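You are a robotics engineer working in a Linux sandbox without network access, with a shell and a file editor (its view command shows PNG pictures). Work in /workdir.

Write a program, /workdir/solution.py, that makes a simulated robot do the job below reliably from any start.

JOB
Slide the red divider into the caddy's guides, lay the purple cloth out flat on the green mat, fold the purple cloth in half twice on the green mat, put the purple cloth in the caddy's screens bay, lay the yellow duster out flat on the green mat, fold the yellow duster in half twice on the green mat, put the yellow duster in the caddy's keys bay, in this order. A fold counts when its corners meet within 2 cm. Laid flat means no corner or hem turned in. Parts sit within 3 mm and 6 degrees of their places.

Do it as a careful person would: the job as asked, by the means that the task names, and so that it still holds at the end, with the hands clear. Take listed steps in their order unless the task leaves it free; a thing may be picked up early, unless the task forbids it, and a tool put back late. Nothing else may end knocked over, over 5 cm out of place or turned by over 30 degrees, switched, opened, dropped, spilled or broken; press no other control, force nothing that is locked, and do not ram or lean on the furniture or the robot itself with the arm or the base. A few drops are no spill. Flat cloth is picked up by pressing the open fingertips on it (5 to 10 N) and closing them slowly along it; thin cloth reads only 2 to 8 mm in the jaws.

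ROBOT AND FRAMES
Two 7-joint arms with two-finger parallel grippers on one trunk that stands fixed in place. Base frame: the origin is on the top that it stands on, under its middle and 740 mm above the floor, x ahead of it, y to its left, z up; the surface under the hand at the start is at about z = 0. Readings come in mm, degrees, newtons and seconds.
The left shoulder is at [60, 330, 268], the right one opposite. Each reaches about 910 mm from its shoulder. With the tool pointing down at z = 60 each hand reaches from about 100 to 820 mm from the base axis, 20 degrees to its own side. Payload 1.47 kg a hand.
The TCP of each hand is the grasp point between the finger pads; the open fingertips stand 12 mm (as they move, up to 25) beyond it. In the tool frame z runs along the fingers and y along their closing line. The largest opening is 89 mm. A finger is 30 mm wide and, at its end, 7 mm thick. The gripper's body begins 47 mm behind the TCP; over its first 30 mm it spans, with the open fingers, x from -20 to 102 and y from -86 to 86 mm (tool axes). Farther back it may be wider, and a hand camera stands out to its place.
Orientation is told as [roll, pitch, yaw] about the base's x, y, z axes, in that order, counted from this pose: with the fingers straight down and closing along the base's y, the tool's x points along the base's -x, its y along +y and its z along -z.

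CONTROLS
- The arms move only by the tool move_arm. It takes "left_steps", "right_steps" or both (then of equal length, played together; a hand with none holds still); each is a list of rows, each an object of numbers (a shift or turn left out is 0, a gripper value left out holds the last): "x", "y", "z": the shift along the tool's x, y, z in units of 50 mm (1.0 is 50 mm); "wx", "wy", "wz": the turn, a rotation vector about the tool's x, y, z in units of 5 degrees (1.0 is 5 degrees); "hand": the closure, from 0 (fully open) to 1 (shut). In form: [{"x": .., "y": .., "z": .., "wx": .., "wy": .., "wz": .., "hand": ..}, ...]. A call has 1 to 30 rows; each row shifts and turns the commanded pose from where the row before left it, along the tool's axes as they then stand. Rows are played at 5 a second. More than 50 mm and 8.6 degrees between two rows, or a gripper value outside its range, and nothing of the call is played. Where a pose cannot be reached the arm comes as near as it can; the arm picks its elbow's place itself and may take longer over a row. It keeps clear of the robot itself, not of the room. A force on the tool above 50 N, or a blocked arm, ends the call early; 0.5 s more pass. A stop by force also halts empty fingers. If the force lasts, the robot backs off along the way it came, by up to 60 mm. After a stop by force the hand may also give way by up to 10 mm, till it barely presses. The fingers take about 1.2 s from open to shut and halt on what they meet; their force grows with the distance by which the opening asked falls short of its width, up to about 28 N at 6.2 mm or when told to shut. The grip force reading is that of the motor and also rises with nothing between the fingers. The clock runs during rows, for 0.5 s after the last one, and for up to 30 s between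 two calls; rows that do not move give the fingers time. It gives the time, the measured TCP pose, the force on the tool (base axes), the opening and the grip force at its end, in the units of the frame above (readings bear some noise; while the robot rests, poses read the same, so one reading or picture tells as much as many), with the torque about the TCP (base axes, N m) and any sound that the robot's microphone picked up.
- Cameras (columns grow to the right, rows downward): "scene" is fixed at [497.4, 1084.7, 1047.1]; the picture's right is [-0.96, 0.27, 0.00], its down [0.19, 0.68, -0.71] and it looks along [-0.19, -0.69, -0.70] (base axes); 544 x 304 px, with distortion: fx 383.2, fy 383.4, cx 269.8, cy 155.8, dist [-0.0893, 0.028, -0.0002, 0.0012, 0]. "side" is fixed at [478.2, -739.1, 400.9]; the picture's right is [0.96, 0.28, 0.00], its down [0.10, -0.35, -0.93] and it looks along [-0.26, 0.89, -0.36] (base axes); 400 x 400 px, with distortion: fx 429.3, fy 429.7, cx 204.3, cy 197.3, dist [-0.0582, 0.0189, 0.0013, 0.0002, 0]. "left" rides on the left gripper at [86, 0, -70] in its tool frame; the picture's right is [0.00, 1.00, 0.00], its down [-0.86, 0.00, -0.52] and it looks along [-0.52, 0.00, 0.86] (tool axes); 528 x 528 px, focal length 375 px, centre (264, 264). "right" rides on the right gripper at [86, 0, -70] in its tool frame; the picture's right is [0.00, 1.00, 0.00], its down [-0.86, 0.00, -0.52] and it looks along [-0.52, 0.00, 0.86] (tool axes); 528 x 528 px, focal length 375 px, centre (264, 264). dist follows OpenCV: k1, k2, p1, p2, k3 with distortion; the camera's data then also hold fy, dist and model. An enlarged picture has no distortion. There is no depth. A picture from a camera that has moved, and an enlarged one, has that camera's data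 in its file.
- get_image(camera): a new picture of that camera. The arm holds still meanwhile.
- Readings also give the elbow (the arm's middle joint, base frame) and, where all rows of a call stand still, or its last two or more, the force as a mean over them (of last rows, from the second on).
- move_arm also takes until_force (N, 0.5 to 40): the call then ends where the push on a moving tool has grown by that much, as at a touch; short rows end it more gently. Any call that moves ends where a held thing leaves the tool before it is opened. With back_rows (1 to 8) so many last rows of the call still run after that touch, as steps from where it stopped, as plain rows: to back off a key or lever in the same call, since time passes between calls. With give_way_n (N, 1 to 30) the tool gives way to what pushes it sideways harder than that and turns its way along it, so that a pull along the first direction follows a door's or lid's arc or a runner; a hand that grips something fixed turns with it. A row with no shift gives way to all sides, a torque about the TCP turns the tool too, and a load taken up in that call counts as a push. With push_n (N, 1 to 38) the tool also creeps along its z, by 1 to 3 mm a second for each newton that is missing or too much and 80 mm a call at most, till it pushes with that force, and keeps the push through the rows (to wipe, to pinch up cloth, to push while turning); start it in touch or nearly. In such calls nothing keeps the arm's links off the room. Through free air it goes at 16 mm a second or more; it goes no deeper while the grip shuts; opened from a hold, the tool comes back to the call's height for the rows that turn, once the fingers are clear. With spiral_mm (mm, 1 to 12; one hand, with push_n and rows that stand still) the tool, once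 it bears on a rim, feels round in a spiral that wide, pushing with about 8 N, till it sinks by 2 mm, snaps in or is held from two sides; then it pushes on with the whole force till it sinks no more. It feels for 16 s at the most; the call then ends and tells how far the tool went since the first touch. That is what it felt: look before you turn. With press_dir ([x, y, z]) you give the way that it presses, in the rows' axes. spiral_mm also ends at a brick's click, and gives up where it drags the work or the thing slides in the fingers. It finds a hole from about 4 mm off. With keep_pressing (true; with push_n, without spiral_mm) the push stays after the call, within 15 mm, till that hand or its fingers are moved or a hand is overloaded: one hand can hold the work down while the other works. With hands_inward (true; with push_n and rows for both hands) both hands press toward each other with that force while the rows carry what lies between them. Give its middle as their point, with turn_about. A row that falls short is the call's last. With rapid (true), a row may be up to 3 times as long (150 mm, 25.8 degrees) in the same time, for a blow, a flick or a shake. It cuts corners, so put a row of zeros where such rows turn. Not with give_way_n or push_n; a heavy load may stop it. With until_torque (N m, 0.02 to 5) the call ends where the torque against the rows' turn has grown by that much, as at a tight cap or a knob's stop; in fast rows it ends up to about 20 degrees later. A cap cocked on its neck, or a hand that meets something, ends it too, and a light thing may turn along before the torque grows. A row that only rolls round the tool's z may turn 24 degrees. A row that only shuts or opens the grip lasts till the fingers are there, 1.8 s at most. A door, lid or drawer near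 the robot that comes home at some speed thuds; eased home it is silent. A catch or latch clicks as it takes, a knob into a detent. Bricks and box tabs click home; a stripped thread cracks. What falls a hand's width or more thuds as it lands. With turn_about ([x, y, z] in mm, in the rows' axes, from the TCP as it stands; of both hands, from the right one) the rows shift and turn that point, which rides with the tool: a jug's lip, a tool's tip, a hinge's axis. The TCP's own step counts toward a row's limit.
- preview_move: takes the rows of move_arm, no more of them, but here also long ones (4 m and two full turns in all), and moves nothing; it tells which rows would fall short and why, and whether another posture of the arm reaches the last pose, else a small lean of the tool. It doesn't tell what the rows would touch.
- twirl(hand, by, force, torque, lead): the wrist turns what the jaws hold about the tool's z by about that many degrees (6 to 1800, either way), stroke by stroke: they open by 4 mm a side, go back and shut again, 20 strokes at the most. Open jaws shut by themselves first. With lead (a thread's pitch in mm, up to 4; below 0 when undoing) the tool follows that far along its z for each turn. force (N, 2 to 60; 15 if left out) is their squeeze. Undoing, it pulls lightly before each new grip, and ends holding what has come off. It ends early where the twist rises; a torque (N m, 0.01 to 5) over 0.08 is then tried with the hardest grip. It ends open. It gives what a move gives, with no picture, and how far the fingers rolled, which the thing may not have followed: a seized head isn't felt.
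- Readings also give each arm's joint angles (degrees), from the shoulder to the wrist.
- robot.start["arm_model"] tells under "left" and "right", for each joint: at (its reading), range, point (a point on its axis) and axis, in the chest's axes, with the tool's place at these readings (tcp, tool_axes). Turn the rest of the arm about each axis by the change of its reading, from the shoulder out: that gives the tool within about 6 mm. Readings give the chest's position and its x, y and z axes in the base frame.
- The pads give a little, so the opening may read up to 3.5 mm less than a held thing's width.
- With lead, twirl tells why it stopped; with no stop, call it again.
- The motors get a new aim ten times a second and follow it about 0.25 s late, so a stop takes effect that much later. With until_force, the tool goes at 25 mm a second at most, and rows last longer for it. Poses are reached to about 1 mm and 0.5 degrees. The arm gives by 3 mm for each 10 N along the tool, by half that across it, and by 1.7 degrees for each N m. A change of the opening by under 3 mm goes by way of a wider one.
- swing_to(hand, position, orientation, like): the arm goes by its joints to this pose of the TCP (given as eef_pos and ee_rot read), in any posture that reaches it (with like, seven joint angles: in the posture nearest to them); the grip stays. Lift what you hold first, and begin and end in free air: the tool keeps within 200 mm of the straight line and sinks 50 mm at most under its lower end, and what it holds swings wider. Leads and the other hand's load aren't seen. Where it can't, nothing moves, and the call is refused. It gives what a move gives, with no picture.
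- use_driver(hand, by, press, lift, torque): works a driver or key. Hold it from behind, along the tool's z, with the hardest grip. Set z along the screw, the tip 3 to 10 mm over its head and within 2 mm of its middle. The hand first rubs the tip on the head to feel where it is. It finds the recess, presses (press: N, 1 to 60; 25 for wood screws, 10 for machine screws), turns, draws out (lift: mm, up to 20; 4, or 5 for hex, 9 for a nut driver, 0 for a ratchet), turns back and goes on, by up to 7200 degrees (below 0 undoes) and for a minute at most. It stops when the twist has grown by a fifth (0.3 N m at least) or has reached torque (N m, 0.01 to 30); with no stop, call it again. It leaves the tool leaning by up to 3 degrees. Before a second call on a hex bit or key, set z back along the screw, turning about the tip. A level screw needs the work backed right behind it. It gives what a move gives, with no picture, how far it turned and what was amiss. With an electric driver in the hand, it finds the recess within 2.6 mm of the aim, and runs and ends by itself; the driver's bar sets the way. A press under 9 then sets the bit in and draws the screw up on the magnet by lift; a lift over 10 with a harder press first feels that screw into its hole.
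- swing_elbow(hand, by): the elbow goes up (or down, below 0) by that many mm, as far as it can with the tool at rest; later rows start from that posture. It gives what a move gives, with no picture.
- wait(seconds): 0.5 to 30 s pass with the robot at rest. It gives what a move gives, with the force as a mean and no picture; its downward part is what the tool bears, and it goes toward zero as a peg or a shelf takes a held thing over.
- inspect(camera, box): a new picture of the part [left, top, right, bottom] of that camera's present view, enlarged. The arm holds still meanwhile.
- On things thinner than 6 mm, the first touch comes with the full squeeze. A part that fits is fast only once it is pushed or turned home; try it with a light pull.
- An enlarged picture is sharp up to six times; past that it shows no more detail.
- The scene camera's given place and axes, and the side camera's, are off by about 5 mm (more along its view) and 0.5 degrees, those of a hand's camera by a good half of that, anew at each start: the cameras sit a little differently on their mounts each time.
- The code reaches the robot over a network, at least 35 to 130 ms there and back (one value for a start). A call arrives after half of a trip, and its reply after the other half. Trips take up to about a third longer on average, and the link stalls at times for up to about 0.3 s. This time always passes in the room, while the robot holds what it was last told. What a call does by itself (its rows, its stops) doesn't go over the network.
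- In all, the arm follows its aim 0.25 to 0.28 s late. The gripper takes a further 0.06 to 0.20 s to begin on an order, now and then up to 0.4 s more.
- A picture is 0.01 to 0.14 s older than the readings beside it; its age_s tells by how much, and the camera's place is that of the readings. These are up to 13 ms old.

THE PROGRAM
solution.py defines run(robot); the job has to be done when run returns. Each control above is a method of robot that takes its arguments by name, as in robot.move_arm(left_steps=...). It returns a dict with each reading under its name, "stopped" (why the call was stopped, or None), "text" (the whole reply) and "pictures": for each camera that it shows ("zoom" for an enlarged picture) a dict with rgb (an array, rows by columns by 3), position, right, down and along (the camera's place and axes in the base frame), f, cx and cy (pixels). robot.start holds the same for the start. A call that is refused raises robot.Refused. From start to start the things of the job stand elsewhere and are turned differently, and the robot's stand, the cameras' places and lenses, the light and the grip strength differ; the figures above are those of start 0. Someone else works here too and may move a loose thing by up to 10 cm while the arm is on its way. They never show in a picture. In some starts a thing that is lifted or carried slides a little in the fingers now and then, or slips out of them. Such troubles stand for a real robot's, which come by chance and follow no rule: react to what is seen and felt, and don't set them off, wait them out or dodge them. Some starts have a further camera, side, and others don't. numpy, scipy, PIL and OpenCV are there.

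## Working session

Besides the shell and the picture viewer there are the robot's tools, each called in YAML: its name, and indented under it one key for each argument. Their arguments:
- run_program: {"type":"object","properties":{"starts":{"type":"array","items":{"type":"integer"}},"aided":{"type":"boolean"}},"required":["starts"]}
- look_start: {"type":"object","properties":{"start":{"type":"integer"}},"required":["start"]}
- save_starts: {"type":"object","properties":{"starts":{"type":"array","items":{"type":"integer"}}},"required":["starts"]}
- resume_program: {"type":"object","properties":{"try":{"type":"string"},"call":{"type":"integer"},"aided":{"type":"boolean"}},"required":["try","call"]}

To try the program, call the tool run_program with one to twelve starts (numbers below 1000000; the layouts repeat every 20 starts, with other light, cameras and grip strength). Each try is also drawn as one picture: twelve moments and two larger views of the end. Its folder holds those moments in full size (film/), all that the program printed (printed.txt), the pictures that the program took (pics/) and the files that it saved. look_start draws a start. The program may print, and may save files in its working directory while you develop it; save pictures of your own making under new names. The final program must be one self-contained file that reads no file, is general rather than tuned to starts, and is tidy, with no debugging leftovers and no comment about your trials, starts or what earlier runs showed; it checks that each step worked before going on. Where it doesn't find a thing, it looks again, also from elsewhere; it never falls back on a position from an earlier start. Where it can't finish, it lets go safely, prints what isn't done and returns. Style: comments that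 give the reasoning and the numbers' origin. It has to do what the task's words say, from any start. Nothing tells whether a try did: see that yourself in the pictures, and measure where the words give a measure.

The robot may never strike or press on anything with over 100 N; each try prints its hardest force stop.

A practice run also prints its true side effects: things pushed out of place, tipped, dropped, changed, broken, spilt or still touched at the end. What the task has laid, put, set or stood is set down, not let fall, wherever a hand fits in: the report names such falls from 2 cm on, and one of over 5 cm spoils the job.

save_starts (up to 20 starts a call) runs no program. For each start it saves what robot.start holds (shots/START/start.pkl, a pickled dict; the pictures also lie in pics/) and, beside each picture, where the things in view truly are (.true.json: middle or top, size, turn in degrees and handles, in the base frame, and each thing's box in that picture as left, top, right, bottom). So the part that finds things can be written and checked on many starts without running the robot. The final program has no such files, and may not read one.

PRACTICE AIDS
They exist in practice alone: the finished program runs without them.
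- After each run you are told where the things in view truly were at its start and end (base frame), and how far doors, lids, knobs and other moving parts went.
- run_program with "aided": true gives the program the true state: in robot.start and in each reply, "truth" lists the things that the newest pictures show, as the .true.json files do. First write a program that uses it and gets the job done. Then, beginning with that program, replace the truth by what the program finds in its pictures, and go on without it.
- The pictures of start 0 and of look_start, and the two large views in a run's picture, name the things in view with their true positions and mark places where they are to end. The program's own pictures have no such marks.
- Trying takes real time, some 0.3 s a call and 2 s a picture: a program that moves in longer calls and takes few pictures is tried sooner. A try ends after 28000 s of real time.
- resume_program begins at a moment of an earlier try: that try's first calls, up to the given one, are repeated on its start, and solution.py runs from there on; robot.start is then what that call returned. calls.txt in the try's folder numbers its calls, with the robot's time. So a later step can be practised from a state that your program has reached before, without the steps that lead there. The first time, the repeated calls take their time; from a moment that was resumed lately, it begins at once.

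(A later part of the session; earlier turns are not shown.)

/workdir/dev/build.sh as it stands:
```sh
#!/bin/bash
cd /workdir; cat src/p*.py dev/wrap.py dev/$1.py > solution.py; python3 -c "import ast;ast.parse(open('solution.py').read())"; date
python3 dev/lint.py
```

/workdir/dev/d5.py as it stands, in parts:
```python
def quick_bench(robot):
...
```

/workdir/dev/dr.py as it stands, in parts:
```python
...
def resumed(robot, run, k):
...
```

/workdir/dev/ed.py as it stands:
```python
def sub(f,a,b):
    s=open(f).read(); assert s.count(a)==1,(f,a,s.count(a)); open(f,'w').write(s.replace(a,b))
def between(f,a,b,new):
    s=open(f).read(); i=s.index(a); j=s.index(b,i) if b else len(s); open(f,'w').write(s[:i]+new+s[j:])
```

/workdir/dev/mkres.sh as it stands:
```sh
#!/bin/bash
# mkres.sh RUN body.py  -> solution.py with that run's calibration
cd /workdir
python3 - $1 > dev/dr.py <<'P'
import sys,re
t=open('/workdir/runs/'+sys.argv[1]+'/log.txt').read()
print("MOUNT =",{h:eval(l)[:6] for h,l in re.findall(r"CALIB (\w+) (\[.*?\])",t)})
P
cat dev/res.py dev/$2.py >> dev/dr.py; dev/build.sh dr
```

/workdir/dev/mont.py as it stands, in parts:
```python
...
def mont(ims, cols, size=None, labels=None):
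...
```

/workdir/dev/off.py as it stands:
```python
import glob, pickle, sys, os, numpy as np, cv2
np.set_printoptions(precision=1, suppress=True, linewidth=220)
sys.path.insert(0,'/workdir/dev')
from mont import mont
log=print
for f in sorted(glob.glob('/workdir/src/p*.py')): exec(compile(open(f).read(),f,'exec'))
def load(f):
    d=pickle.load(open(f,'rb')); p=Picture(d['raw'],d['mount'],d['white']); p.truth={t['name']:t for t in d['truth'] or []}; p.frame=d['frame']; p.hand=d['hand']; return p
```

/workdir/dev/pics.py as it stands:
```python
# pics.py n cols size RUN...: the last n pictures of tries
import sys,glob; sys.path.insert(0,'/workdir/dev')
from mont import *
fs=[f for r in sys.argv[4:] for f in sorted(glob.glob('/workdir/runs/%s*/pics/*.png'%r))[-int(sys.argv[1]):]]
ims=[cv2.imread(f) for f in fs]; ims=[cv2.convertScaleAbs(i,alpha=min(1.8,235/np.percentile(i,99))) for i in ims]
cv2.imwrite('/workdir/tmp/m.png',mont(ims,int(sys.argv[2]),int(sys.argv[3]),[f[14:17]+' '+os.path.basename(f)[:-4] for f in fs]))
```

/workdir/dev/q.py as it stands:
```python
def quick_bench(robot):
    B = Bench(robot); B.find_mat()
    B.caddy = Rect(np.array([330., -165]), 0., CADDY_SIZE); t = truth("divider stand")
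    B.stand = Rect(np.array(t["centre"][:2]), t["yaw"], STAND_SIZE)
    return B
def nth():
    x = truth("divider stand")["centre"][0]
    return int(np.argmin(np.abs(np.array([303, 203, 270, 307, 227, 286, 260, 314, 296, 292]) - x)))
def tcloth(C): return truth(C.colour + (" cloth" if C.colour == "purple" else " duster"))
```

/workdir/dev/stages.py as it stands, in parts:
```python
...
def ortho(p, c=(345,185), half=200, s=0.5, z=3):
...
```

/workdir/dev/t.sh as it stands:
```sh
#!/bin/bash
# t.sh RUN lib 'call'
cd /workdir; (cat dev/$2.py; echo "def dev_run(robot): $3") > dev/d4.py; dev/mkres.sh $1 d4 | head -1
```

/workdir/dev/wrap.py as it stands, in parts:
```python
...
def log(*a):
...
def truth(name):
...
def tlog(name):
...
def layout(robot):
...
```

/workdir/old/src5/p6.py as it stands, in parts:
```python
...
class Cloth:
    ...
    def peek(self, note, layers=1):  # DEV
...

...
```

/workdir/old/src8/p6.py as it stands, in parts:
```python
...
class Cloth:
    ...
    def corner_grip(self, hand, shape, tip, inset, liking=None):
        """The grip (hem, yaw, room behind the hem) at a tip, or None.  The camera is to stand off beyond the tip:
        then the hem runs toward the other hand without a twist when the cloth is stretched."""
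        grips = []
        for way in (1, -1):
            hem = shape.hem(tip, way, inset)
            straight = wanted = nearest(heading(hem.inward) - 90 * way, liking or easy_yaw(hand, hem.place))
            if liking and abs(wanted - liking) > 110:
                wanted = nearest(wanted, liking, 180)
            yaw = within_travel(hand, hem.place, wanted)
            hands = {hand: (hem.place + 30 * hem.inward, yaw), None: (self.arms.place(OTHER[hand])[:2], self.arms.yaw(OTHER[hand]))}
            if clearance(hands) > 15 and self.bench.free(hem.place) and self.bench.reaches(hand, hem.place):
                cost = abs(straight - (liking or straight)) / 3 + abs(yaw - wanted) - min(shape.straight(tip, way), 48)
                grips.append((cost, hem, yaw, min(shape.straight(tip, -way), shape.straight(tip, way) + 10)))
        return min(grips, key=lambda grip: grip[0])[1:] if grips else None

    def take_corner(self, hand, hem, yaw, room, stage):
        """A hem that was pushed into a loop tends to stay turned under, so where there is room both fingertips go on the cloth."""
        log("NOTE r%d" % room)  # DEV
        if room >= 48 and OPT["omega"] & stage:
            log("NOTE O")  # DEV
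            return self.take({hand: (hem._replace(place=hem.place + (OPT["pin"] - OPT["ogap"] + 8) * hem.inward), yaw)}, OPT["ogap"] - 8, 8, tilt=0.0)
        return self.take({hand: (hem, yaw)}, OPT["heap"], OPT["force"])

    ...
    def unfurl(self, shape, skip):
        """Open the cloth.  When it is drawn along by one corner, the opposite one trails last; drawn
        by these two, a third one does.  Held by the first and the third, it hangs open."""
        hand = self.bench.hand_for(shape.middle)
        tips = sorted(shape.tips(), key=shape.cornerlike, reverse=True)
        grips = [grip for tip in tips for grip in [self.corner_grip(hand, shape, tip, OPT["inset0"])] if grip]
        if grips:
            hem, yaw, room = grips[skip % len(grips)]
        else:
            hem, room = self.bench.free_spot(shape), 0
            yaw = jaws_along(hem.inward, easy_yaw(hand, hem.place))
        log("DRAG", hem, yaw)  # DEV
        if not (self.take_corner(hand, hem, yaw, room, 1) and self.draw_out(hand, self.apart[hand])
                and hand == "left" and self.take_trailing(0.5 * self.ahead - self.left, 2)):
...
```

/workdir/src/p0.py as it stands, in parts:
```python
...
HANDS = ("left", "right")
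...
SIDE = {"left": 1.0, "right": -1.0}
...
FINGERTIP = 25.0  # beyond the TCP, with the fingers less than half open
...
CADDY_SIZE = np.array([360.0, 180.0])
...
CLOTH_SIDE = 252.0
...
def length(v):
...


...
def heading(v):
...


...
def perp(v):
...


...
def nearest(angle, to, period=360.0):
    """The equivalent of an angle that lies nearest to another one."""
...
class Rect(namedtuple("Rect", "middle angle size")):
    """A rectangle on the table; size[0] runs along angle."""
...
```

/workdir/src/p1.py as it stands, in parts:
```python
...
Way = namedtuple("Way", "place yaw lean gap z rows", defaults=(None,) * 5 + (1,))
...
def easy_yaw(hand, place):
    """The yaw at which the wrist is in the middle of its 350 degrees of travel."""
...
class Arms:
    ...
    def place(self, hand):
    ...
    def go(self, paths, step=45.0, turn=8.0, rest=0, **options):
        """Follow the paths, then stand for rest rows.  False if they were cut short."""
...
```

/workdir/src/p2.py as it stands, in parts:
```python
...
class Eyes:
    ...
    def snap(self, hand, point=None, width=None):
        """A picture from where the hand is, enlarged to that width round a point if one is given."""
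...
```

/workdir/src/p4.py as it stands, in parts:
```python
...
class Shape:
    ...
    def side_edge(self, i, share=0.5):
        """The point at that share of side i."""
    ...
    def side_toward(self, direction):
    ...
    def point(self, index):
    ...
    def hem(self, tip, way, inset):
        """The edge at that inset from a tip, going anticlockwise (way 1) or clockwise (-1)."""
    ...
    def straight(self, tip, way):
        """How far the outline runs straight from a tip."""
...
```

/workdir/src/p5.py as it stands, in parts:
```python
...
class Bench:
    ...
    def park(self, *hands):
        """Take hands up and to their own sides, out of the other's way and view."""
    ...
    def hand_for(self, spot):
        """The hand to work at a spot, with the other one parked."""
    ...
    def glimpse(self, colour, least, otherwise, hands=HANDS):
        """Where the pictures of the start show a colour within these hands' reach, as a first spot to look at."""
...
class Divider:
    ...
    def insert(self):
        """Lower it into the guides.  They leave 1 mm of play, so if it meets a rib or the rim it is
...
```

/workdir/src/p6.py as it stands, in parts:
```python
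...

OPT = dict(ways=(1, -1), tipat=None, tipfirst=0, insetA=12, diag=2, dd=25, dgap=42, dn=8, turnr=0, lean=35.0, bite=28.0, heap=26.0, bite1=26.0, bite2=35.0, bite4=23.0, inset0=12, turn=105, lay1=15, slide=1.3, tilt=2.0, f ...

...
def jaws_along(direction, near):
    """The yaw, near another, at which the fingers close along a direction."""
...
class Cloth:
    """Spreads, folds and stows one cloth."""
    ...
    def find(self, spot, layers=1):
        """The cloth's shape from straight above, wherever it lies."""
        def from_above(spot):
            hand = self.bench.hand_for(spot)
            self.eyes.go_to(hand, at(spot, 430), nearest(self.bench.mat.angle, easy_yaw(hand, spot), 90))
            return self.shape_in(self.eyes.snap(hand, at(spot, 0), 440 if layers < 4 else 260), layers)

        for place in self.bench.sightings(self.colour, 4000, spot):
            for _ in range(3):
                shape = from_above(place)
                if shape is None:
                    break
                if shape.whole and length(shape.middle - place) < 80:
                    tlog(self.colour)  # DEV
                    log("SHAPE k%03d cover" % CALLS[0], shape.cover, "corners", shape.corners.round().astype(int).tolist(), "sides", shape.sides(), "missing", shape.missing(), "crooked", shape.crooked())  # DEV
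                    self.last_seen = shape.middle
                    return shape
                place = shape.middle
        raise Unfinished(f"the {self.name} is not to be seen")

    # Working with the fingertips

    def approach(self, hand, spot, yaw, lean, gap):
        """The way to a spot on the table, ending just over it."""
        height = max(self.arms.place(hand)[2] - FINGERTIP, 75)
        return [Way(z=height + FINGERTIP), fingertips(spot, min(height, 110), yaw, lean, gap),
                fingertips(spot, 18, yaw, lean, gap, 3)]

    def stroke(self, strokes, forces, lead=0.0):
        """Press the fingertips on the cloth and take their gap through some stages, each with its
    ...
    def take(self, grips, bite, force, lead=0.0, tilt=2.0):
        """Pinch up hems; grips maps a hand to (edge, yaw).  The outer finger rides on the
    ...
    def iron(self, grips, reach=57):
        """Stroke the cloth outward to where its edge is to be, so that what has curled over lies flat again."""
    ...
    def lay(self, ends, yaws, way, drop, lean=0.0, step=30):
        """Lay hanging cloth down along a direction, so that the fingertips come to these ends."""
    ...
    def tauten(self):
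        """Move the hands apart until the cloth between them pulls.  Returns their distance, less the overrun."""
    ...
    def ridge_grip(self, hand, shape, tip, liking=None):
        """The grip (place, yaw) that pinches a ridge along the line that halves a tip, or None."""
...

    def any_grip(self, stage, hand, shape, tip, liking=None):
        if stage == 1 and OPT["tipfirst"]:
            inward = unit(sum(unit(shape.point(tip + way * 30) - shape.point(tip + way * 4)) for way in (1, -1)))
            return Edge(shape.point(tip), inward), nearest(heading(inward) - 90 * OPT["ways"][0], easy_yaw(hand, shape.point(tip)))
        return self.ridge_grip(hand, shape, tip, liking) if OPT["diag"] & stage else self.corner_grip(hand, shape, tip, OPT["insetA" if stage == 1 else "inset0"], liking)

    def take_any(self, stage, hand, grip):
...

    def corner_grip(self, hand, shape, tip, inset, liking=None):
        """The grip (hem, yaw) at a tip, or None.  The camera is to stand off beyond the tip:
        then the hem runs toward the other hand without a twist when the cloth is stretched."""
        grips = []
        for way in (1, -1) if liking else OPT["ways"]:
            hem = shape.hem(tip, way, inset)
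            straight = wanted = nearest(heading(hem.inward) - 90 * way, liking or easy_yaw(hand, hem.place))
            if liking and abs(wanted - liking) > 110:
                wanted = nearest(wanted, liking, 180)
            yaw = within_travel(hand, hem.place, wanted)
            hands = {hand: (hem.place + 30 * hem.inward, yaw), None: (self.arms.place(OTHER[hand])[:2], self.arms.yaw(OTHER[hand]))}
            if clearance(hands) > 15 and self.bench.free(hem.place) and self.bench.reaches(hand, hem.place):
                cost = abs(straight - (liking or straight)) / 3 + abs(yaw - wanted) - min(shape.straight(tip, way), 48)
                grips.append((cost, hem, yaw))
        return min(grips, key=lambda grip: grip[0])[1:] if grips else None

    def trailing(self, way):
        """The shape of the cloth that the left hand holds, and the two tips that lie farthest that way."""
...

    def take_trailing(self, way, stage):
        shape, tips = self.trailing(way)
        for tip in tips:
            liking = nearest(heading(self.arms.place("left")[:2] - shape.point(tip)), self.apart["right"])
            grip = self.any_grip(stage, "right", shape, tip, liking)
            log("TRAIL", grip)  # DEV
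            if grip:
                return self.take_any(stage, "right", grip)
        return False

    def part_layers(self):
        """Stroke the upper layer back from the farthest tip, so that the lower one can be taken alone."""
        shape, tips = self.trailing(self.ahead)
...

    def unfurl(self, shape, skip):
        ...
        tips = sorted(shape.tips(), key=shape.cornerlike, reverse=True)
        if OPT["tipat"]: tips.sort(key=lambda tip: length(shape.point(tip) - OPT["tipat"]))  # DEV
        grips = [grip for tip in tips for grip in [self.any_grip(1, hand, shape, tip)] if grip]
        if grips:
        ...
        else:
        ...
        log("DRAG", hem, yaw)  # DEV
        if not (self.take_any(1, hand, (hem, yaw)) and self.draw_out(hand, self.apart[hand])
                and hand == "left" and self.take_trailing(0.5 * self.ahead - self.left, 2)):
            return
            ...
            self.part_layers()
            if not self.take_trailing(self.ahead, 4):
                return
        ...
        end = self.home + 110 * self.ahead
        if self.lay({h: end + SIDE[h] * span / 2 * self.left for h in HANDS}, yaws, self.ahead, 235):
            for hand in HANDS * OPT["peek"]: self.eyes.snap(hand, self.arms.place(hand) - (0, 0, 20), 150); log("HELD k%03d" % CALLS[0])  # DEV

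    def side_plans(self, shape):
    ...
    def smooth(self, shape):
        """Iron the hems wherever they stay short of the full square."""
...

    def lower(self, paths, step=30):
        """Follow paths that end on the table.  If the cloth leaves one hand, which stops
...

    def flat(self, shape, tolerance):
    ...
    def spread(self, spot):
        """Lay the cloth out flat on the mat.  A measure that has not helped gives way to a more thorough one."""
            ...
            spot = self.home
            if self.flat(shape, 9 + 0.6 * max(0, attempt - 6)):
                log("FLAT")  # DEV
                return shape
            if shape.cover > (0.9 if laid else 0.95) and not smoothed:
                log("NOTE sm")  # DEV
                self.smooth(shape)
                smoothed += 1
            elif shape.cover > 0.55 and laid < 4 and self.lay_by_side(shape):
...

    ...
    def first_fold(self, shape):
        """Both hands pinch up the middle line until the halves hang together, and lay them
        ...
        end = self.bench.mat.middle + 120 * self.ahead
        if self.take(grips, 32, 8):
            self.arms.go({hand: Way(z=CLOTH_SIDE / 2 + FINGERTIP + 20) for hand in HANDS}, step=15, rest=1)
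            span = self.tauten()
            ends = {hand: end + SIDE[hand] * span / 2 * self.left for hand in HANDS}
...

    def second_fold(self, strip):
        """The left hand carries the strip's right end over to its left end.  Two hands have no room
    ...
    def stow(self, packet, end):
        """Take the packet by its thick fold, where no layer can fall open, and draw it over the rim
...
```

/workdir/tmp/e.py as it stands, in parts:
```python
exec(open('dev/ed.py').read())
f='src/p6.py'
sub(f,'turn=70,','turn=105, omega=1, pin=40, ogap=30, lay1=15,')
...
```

```bash
cd /workdir && cat > dev/h2.py <<'E'
import sys; sys.path.insert(0,'/workdir/dev')
from stages import *
ims=[];L=[]
for n in sys.argv[2].split(','):
    d='runs/%s_start%s/'%(sys.argv[1],n); t=open(d+'log.txt').read()
    ks=re.findall(r"SHAPE (k\d+)",t); hs=re.findall(r"HELD (k\d+)",t)
    for k in ks[1:4]: ims.append(ortho(load(d+k+'.pkl'),(350,185),175,0.72,3)); L.append(n+' '+k)
    for k in hs[2:5]:
        p=load(d+k+'.pkl'); c=[np.array(x["own_corners"]) for x in p.truth.values() if "own_corners" in x]
        c=np.vstack(c); r=c[np.argmin(np.linalg.norm(c-p.place-0,axis=1))]
        ims.append(cv2.resize(np.ascontiguousarray(p.raw['rgb'][:,:,::-1]),(252,252),interpolation=cv2.INTER_AREA)); L.append(k+' z%d'%r[2])
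cv2.imwrite('tmp/m.png',mont(ims,6,None,L))
E
python3 dev/h2.py 058 4,6,9
```

```text
(no output)
```

View /workdir/tmp/m.png

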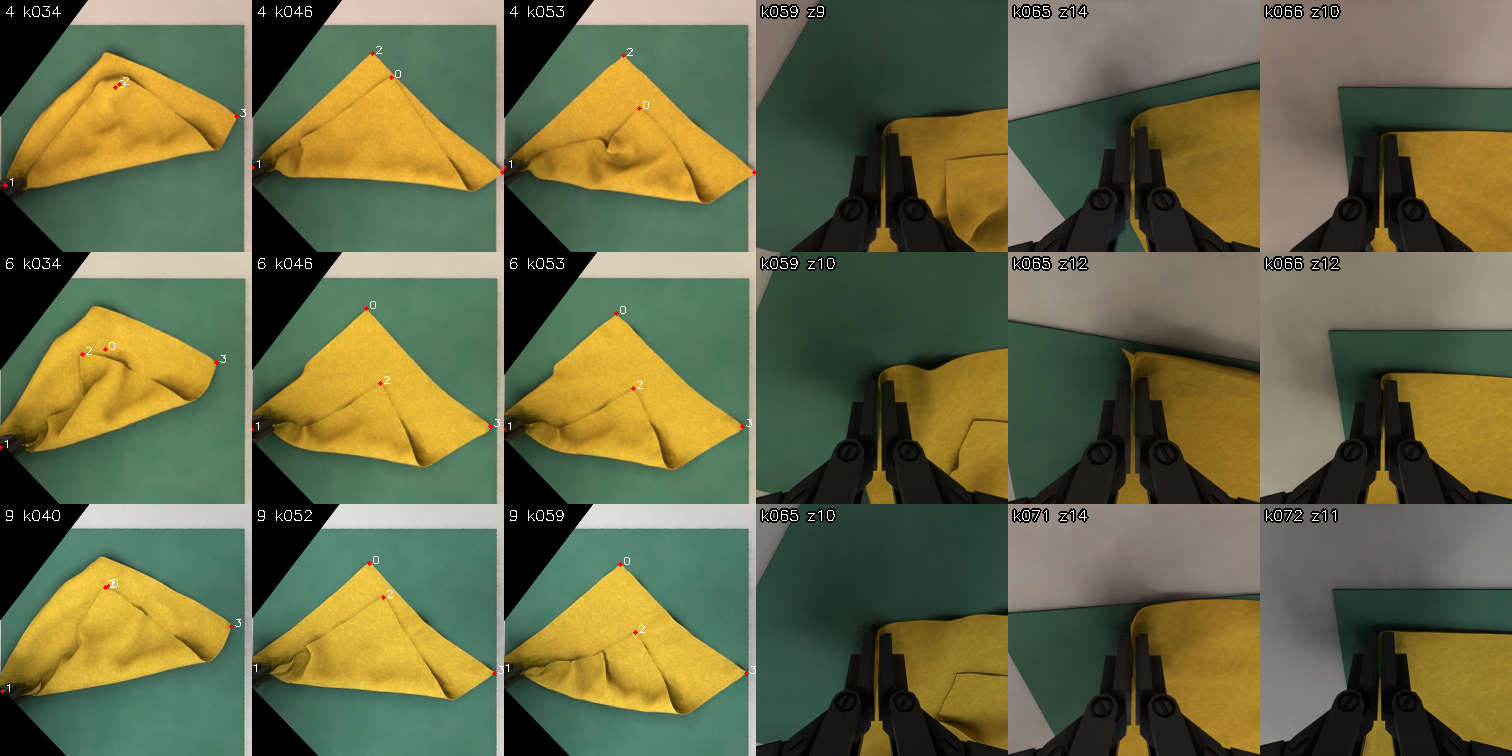

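```bash
cd /workdir && cat >> dev/rl.py <<'E'
def try_shift(robot, force, drag, gap, share=0.2, colour="yellow"):
    B = resumed(robot, 0, 0); A = B.arms; C = Cloth(B, colour, colour)
    s = C.find(C.home)
    sides = {h: s.side_edge(s.side_toward(SIDE[h] * C.left), 0.5 + share * SIDE[h]) for h in HANDS}
    spots = {h: e.place + 30 * e.inward for h, e in sides.items()}
    C.stroke({h: (spots[h], np.zeros(2), C.apart[h], 0, (gap, gap)) for h in HANDS}, [])
    A.go({h: [Way(rows=6), Way(spots[h] - drag * C.ahead)] for h in HANDS}, step=3, push_n=force)
    A.go({h: Way(z=100) for h in HANDS}); C.find(C.home)
E
dev/t.sh 058_start4 rl 'try_shift(robot, 7, 32, 30, 0.1)' 2>/dev/null
```

```text
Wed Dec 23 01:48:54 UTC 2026
```

resume_program:
  try: "058_start4"
  call: 69
  aided: true

```text
start 4: the program ran to its end; ended at 180 s after 11 calls; force stops 0; side effects: none; picture: runs/060_start4/film.png
truly, at the start (base frame, mm): red divider middle [227.0, -31.0, 34.0], turned 3.0 degrees; purple cloth middle [249.0, 497.0, 20.0], its own corners [[263.0, 506.0, 1.0], [242.0, 410.0, 1.0], [243.0, 420.0, 2.0], [193.0, 580.0, 1.0]], 21% lying open; green mat top [320.0, 190.0, 2.0], turned 90.0 degrees; caddy's screens bay top [240.0, -165.0, 4.0], turned -90.0 degrees; yellow duster middle [456.0, 494.0, 20.0], its own corners [[497.0, 484.0, 1.0], [463.0, 382.0, 1.0], [393.0, 466.0, 38.0], [493.0, 584.0, 1.0]], 28% lying open; caddy's keys bay top [420.0, -165.0, 4.0], turned -90.0 degrees; divider stand middle [227.0, -31.0, 11.0], turned 3.0 degrees; cleaning caddy middle [330.0, -165.0, 23.0], turned -90.0 degrees
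truly, at the end (base frame, mm): red divider middle [227.0, -31.0, 34.0], turned 3.0 degrees; purple cloth middle [249.0, 497.0, 20.0], its own corners [[263.0, 506.0, 1.0], [242.0, 410.0, 1.0], [243.0, 420.0, 2.0], [193.0, 580.0, 1.0]], 21% lying open; green mat top [320.0, 190.0, 2.0], turned 90.0 degrees; caddy's screens bay top [240.0, -165.0, 4.0], turned -90.0 degrees; yellow duster middle [335.0, 175.0, 4.0], its own corners [[209.0, 299.0, 11.0], [455.0, 281.0, 16.0], [456.0, 49.0, 3.0], [209.0, 51.0, 6.0]], 94% lying open; caddy's keys bay top [420.0, -165.0, 4.0], turned -90.0 degrees; cleaning caddy middle [330.0, -165.0, 23.0], turned -90.0 degrees; divider stand middle [227.0, -31.0, 11.0], turned 3.0 degrees; lead plug middle [260.0, -408.0, 7.0], turned 0.0 degrees; lead plug middle [296.0, -428.0, 7.0], turned 0.0 degrees; lead plug middle [188.0, -398.0, 7.0], turned 0.0 degrees; lead plug middle [224.0, -448.0, 7.0], turned 0.0 degrees; lead plug middle [152.0, -458.0, 7.0], turned 0.0 degrees
```

```bash
cd /workdir && grep -E "TRUTH|SHAPE" runs/060_start4/log.txt | cut -c1-200; python3 dev/pics.py 2 2 528 060
```

```text
   TRUTH k004 [[235, 303, 11], [480, 278, 14], [474, 49, 3], [233, 48, 6]] open 0.95 top 16.0
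SHAPE k004 cover 0.97 corners [[233, 302], [236, 50], [479, 47], [479, 300]] sides [252.  243.8 252.6 245.9] missing [ 1.1  2.1  2.1 14.3] crooked [1.  1.3 6.7 8.4]
   TRUTH k011 [[209, 299, 11], [455, 281, 16], [456, 49, 3], [209, 51, 6]] open 0.94 top 16.0
SHAPE k011 cover 0.97 corners [[210, 301], [217, 49], [460, 47], [459, 300]] sides [252.4 243.4 252.5 248.5] missing [ 1.3  1.1  4.8 11.1] crooked [4.  1.5 1.6 8.4]
```

View /workdir/tmp/m.png

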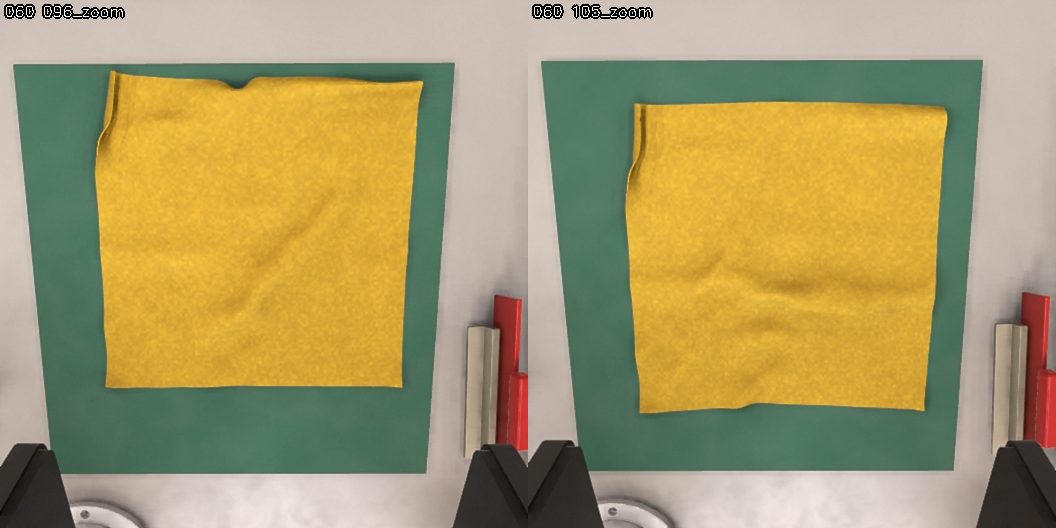

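```bash
cd /workdir && cat >> dev/rl.py <<'E'
def try_tug(robot, force, drag, gap, colour="yellow"):
    B = resumed(robot, 0, 0); A = B.arms; C = Cloth(B, colour, colour); h = "right"
    s = C.find(C.home)
    e = s.side_edge(s.side_toward(C.left), 0.06)
    C.iron({"left": (e, jaws_along(e.inward, easy_yaw("left", e.place)))})
    B.park("left")
    e = s.side_edge(s.side_toward(-C.ahead)); spot = e.place + 20 * e.inward
    C.stroke({h: (spot, np.zeros(2), jaws_along(perp(e.inward), easy_yaw(h, spot)), 0, (gap, gap))}, [])
    A.go({h: [Way(rows=8), Way(spot - drag * e.inward)]}, step=3, push_n=force)
    A.go({h: Way(z=100)}); s = C.find(C.home)
    B.track_caddy = lambda: B.eyes.snap("right"); B.caddy = Rect(np.array([330., -165]), 0., CADDY_SIZE)
    OPT.update(past=14)
    C.stow(C.second_fold(C.first_fold(s)), 1)
E
dev/t.sh 058_start4 rl 'try_tug(robot, 7, 30, 60)' 2>/dev/null
```

```text
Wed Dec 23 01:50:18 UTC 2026
```

resume_program:
  try: "058_start4"
  call: 69
  aided: true

```text
start 4: the program ran to its end; ended at 310 s after 70 calls; force stops 0; side effects: none; picture: runs/061_start4/film.png
truly, at the start (base frame, mm): red divider middle [227.0, -31.0, 34.0], turned 3.0 degrees; purple cloth middle [249.0, 497.0, 20.0], its own corners [[263.0, 506.0, 1.0], [242.0, 410.0, 1.0], [243.0, 420.0, 2.0], [193.0, 580.0, 1.0]], 21% lying open; green mat top [320.0, 190.0, 2.0], turned 90.0 degrees; caddy's screens bay top [240.0, -165.0, 4.0], turned -90.0 degrees; yellow duster middle [456.0, 494.0, 20.0], its own corners [[497.0, 484.0, 1.0], [463.0, 382.0, 1.0], [393.0, 466.0, 38.0], [493.0, 584.0, 1.0]], 28% lying open; caddy's keys bay top [420.0, -165.0, 4.0], turned -90.0 degrees; divider stand middle [227.0, -31.0, 11.0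], turned 3.0 degrees; cleaning caddy middle [330.0, -165.0, 23.0], turned -90.0 degrees
truly, at the end (base frame, mm): red divider middle [227.0, -31.0, 34.0], turned 3.0 degrees; purple cloth middle [249.0, 497.0, 20.0], its own corners [[263.0, 506.0, 1.0], [242.0, 410.0, 1.0], [243.0, 420.0, 2.0], [193.0, 580.0, 1.0]], 21% lying open; green mat top [320.0, 190.0, 2.0], turned 90.0 degrees; caddy's screens bay top [240.0, -165.0, 4.0], turned -90.0 degrees; yellow duster middle [412.0, -151.0, 8.0], its own corners [[362.0, -87.0, 8.0], [357.0, -93.0, 5.0], [349.0, -89.0, 10.0], [348.0, -89.0, 8.0]], 26% lying open; caddy's keys bay top [420.0, -165.0, 4.0], turned -90.0 degrees; cleaning caddy middle [330.0, -165.0, 23.0], turned -90.0 degrees; divider stand middle [227.0, -31.0, 11.0], turned 3.0 degrees; lead plug middle [260.0, -408.0, 7.0], turned 0.0 degrees; lead plug middle [296.0, -428.0, 7.0], turned 0.0 degrees
```

```bash
cd /workdir; grep -E "TRUTH|SHAPE" runs/061_start4/log.txt | cut -c1-200; python3 dev/pics.py 10 5 330 061
```

```text
   TRUTH k004 [[235, 303, 11], [480, 278, 14], [474, 49, 3], [233, 48, 6]] open 0.95 top 16.0
SHAPE k004 cover 0.97 corners [[233, 302], [235, 50], [479, 47], [479, 300]] sides [251.9 243.9 252.6 245.8] missing [ 1.1  2.1  2.1 14.4] crooked [0.9 1.3 6.7 8.5]
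   TRUTH k016 [[221, 303, 12], [473, 290, 14], [468, 52, 3], [216, 48, 6]] open 0.96 top 14.0
SHAPE k016 cover 1.00 corners [[216, 51], [470, 50], [473, 297], [216, 301]] sides [253.8 246.8 257.3 250. ] missing [0.5 2.8 3.7 3.3] crooked [1.2 0.8 1.7 2.3]
   TRUTH k024 [[221, 303, 12], [473, 290, 14], [468, 52, 3], [216, 48, 6]] open 0.96 top 14.0
   TRUTH k029 [[343, 327, 13], [317, 304, 3], [333, 58, 13], [327, 71, 15]] open 0.52 top 15.0
SHAPE k029 cover 0.53 corners [[313, 327], [324, 55], [450, 65], [446, 317]] sides [272.  125.9 252.8 133. ] missing [21.5  8.8  0.8  0.9] crooked [ 2.9  0.6  3.9 12. ]
   TRUTH k035 [[341, 325, 14], [317, 304, 3], [341, 73, 12], [328, 104, 37]] open 0.47 top 37.0
   TRUTH k038 [[342, 329, 13], [317, 304, 3], [324, 270, 23], [321, 300, 27]] open 0.27 top 43.0
   TRUTH k043 [[340, 331, 6], [317, 304, 2], [321, 323, 18], [320, 326, 6]] open 0.26 top 19.0
SHAPE k043 cover 0.27 corners [[318, 197], [444, 197], [451, 327], [316, 325]] sides [126.3 130.6 134.8 128.6] missing [0.5 0.8 7.  5.2] crooked [0.5 3.4 3.3 3. ]
   TRUTH k057 [[343, 331, 4], [315, 308, 3], [327, 328, 3], [323, 327, 3]] open 0.27 top 17.0
SHAPE k057 cover 0.27 corners [[453, 327], [315, 329], [319, 198], [449, 198]] sides [137.9 131.2 130.6 129.6] missing [ 3.7 10.7  0.4  1.5] crooked [1.7 5.7 0.5 1.2]
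   TRUTH k066 [[369, -55, 50], [359, -72, 63], [352, -56, 58], [355, -57, 53]] open 0.08 top 181.0
   TRUTH k070 [[362, -87, 8], [357, -93, 5], [349, -89, 10], [348, -89, 8]] open 0.26 top 21.0
SHAPE k070 cover 0.26 corners [[351, -214], [476, -215], [483, -83], [348, -92]] sides [125.2 132.3 134.9 122.5] missing [0.4 0.4 9.4 0.9] crooked [0.5 0.6 3.  1.3]
```

View /workdir/tmp/m.png

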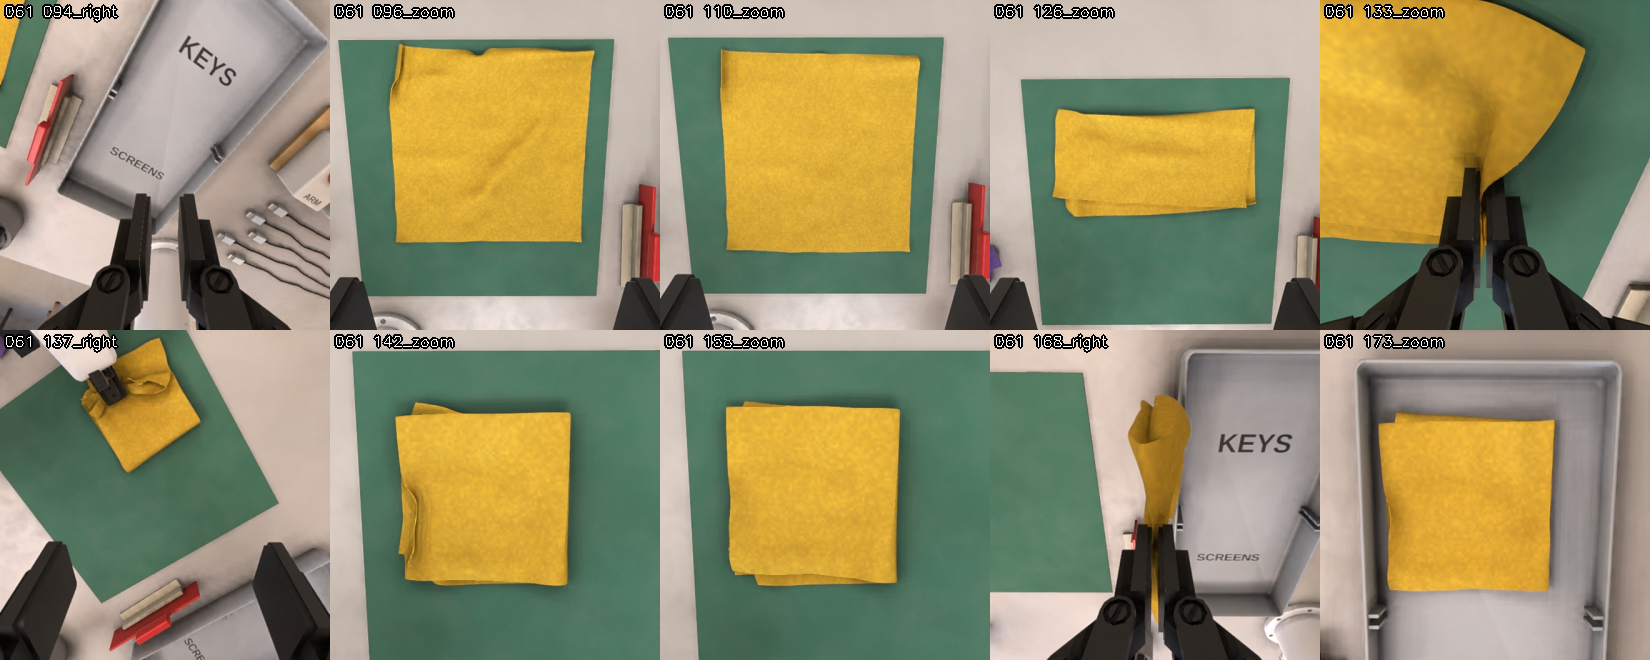

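```bash
cd /workdir && python3 - <<'E'
exec(open('dev/ed.py').read())
f='src/p6.py'
sub(f,'OPT = dict(ways=(1, -1), tipat=None, tipfirst=0, insetA=12, diag=2, dd=25, dgap=42,','OPT = dict(gap1=40, n1=8, dd=25, dgap=44,')
between(f,'    def any_grip(self','    def corner_grip(self','')
sub(f,'for way in (1, -1) if liking else OPT["ways"]:','for way in (1, -1):')
sub(f,'''cost = abs(straight - (liking or straight)) / 3 + abs(yaw - wanted) - min(shape.straight(tip, way), 48)''',
 '''cost = (abs(straight - liking) / 3 if liking else 15 * way) + abs(yaw - wanted) - min(shape.straight(tip, way), 48)''')
between(f,'    def take_trailing(self','    def part_layers(self','''    def take_trailing(self, way, ridge):
        shape, tips = self.trailing(way)
        for tip in tips:
            liking = nearest(heading(self.arms.place("left")[:2] - shape.point(tip)), self.apart["right"])
            grip = self.ridge_grip("right", shape, tip, liking) if ridge else self.corner_grip("right", shape, tip, OPT["inset0"], liking)
            log("TRAIL", grip)  # DEV
            if grip:
                return self.take({"right": grip}, *((OPT["dgap"] - 8, OPT["dn"]) if ridge else (OPT["bite1"], OPT["force"])))
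        return False

''')
sub(f,'''        if OPT["tipat"]: tips.sort(key=lambda tip: length(shape.point(tip) - OPT["tipat"]))  # DEV
''','')
sub(f,'[self.any_grip(1, hand, shape, tip)]','[self.corner_grip(hand, shape, tip, OPT["inset0"])]')
sub(f,'self.take_any(1, hand, (hem, yaw))','self.take({hand: (hem, yaw)}, OPT["heap"], OPT["force"])')
sub(f,'self.take_trailing(0.5 * self.ahead - self.left, 2)','self.take_trailing(0.5 * self.ahead - self.left, ridge=True)')
sub(f,'self.take_trailing(self.ahead, 4)','self.take_trailing(self.ahead, ridge=False)')
sub(f,'''        if self.lay({h: end + SIDE[h] * span / 2 * self.left for h in HANDS}, yaws, self.ahead, 235):
            for hand in HANDS * OPT["peek"]: self.eyes.snap(hand, self.arms.place(hand) - (0, 0, 20), 150); log("HELD k%03d" % CALLS[0])  # DEV
''','''        self.lay({h: end + SIDE[h] * span / 2 * self.left for h in HANDS}, yaws, self.ahead, 235)
''')
sub(f,'''    def lower(self, paths''','''    def tug(self, shape, direction):
        """Slide the cloth a little by its leading hem.  That draws out wrinkles, and the trailing hem if it is turned under."""
        log("NOTE tug")  # DEV
        edge = shape.side_edge(shape.side_toward(direction))
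        spot, end = edge.place + 20 * edge.inward, edge.place - 12 * edge.inward
        hand = self.bench.hand_for(end - 20 * self.ahead)
        if self.stroke({hand: (spot, np.zeros(2), jaws_along(perp(edge.inward), easy_yaw(hand, spot)), 0, [60])}, []):
            self.arms.go({hand: [Way(rows=8), Way(end)]}, step=3, push_n=7)
        self.arms.go({hand: Way(z=100)})

    def lower(self, paths''')
sub(f,'''            if self.flat(shape, 9 + 0.6 * max(0, attempt - 6)):''','''            if self.flat(shape, 6 + 0.5 * max(0, attempt - 2)):''')
sub(f,'''            if shape.cover > (0.9 if laid else 0.95) and not smoothed:
                log("NOTE sm")  # DEV
                self.smooth(shape)
                smoothed += 1''','''            if shape.cover > 0.88 and smoothed < 3:
                if smoothed == 1:
                    self.smooth(shape)
                else:
                    self.tug(shape, -self.left if smoothed else -self.ahead)
                smoothed += 1''')
sub(f,'''        if self.take(grips, 32, 8):
            self.arms.go({hand: Way(z=CLOTH_SIDE / 2 + FINGERTIP + 20) for hand in HANDS}, step=15, rest=1)
            span = self.tauten()''','''        log("GRIP1", *[g[0].place for g in grips.values()])  # DEV
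        if self.take(grips, OPT["gap1"] - 8, OPT["n1"]):
            self.peek("A")  # DEV
            self.arms.go({hand: Way(z=CLOTH_SIDE / 2 + FINGERTIP + 20) for hand in HANDS}, step=15, rest=1)
            self.peek("B")  # DEV
            span = self.tauten()''')
sub(f,'''            tlog(self.colour)  # DEV
            self.lay(ends, self.apart, 1.3 * self.ahead, CLOTH_SIDE / 2 - 20, OPT["lean"], OPT["lay1"])
''','''            self.peek("C")  # DEV
            self.lay(ends, self.apart, 1.3 * self.ahead, CLOTH_SIDE / 2 - 20, OPT["lean"], OPT["lay1"])
            self.peek("D")  # DEV
''')
sub(f,'''    # Working with the fingertips
''','''    def peek(self, mark, hand="left"):  # DEV
        if OPT["peek"]: self.eyes.snap(hand); tlog(self.colour); log("AT", mark, "k%03d" % CALLS[0])  # DEV

    # Working with the fingertips
''')
E
cat > dev/b8.py <<'E'
def dev_run(robot):
    n = layout(robot) % 12
    B = quick_bench(robot)
    colour = "yellow" if n < 8 else "purple"
    o = dict(gap1=(40, 44, 34, 21)[n % 4])
    OPT.update(o, tries=5); log("OPT", *o.values())
    C = Cloth(B, colour, colour)
    C.first_fold(C.spread(B.glimpse(colour, 4000, C.home))); log("DONE")
E
cat dev/q.py dev/b8.py > dev/d5.py; dev/build.sh d5
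```

```text
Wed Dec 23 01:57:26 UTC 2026
attr? from_matrix 466
attr? from_matrix 185
unused ['nth', 'tcloth']
opt {'arc', 'smfirst', 'taut', 'flip', 'tilt'}
```

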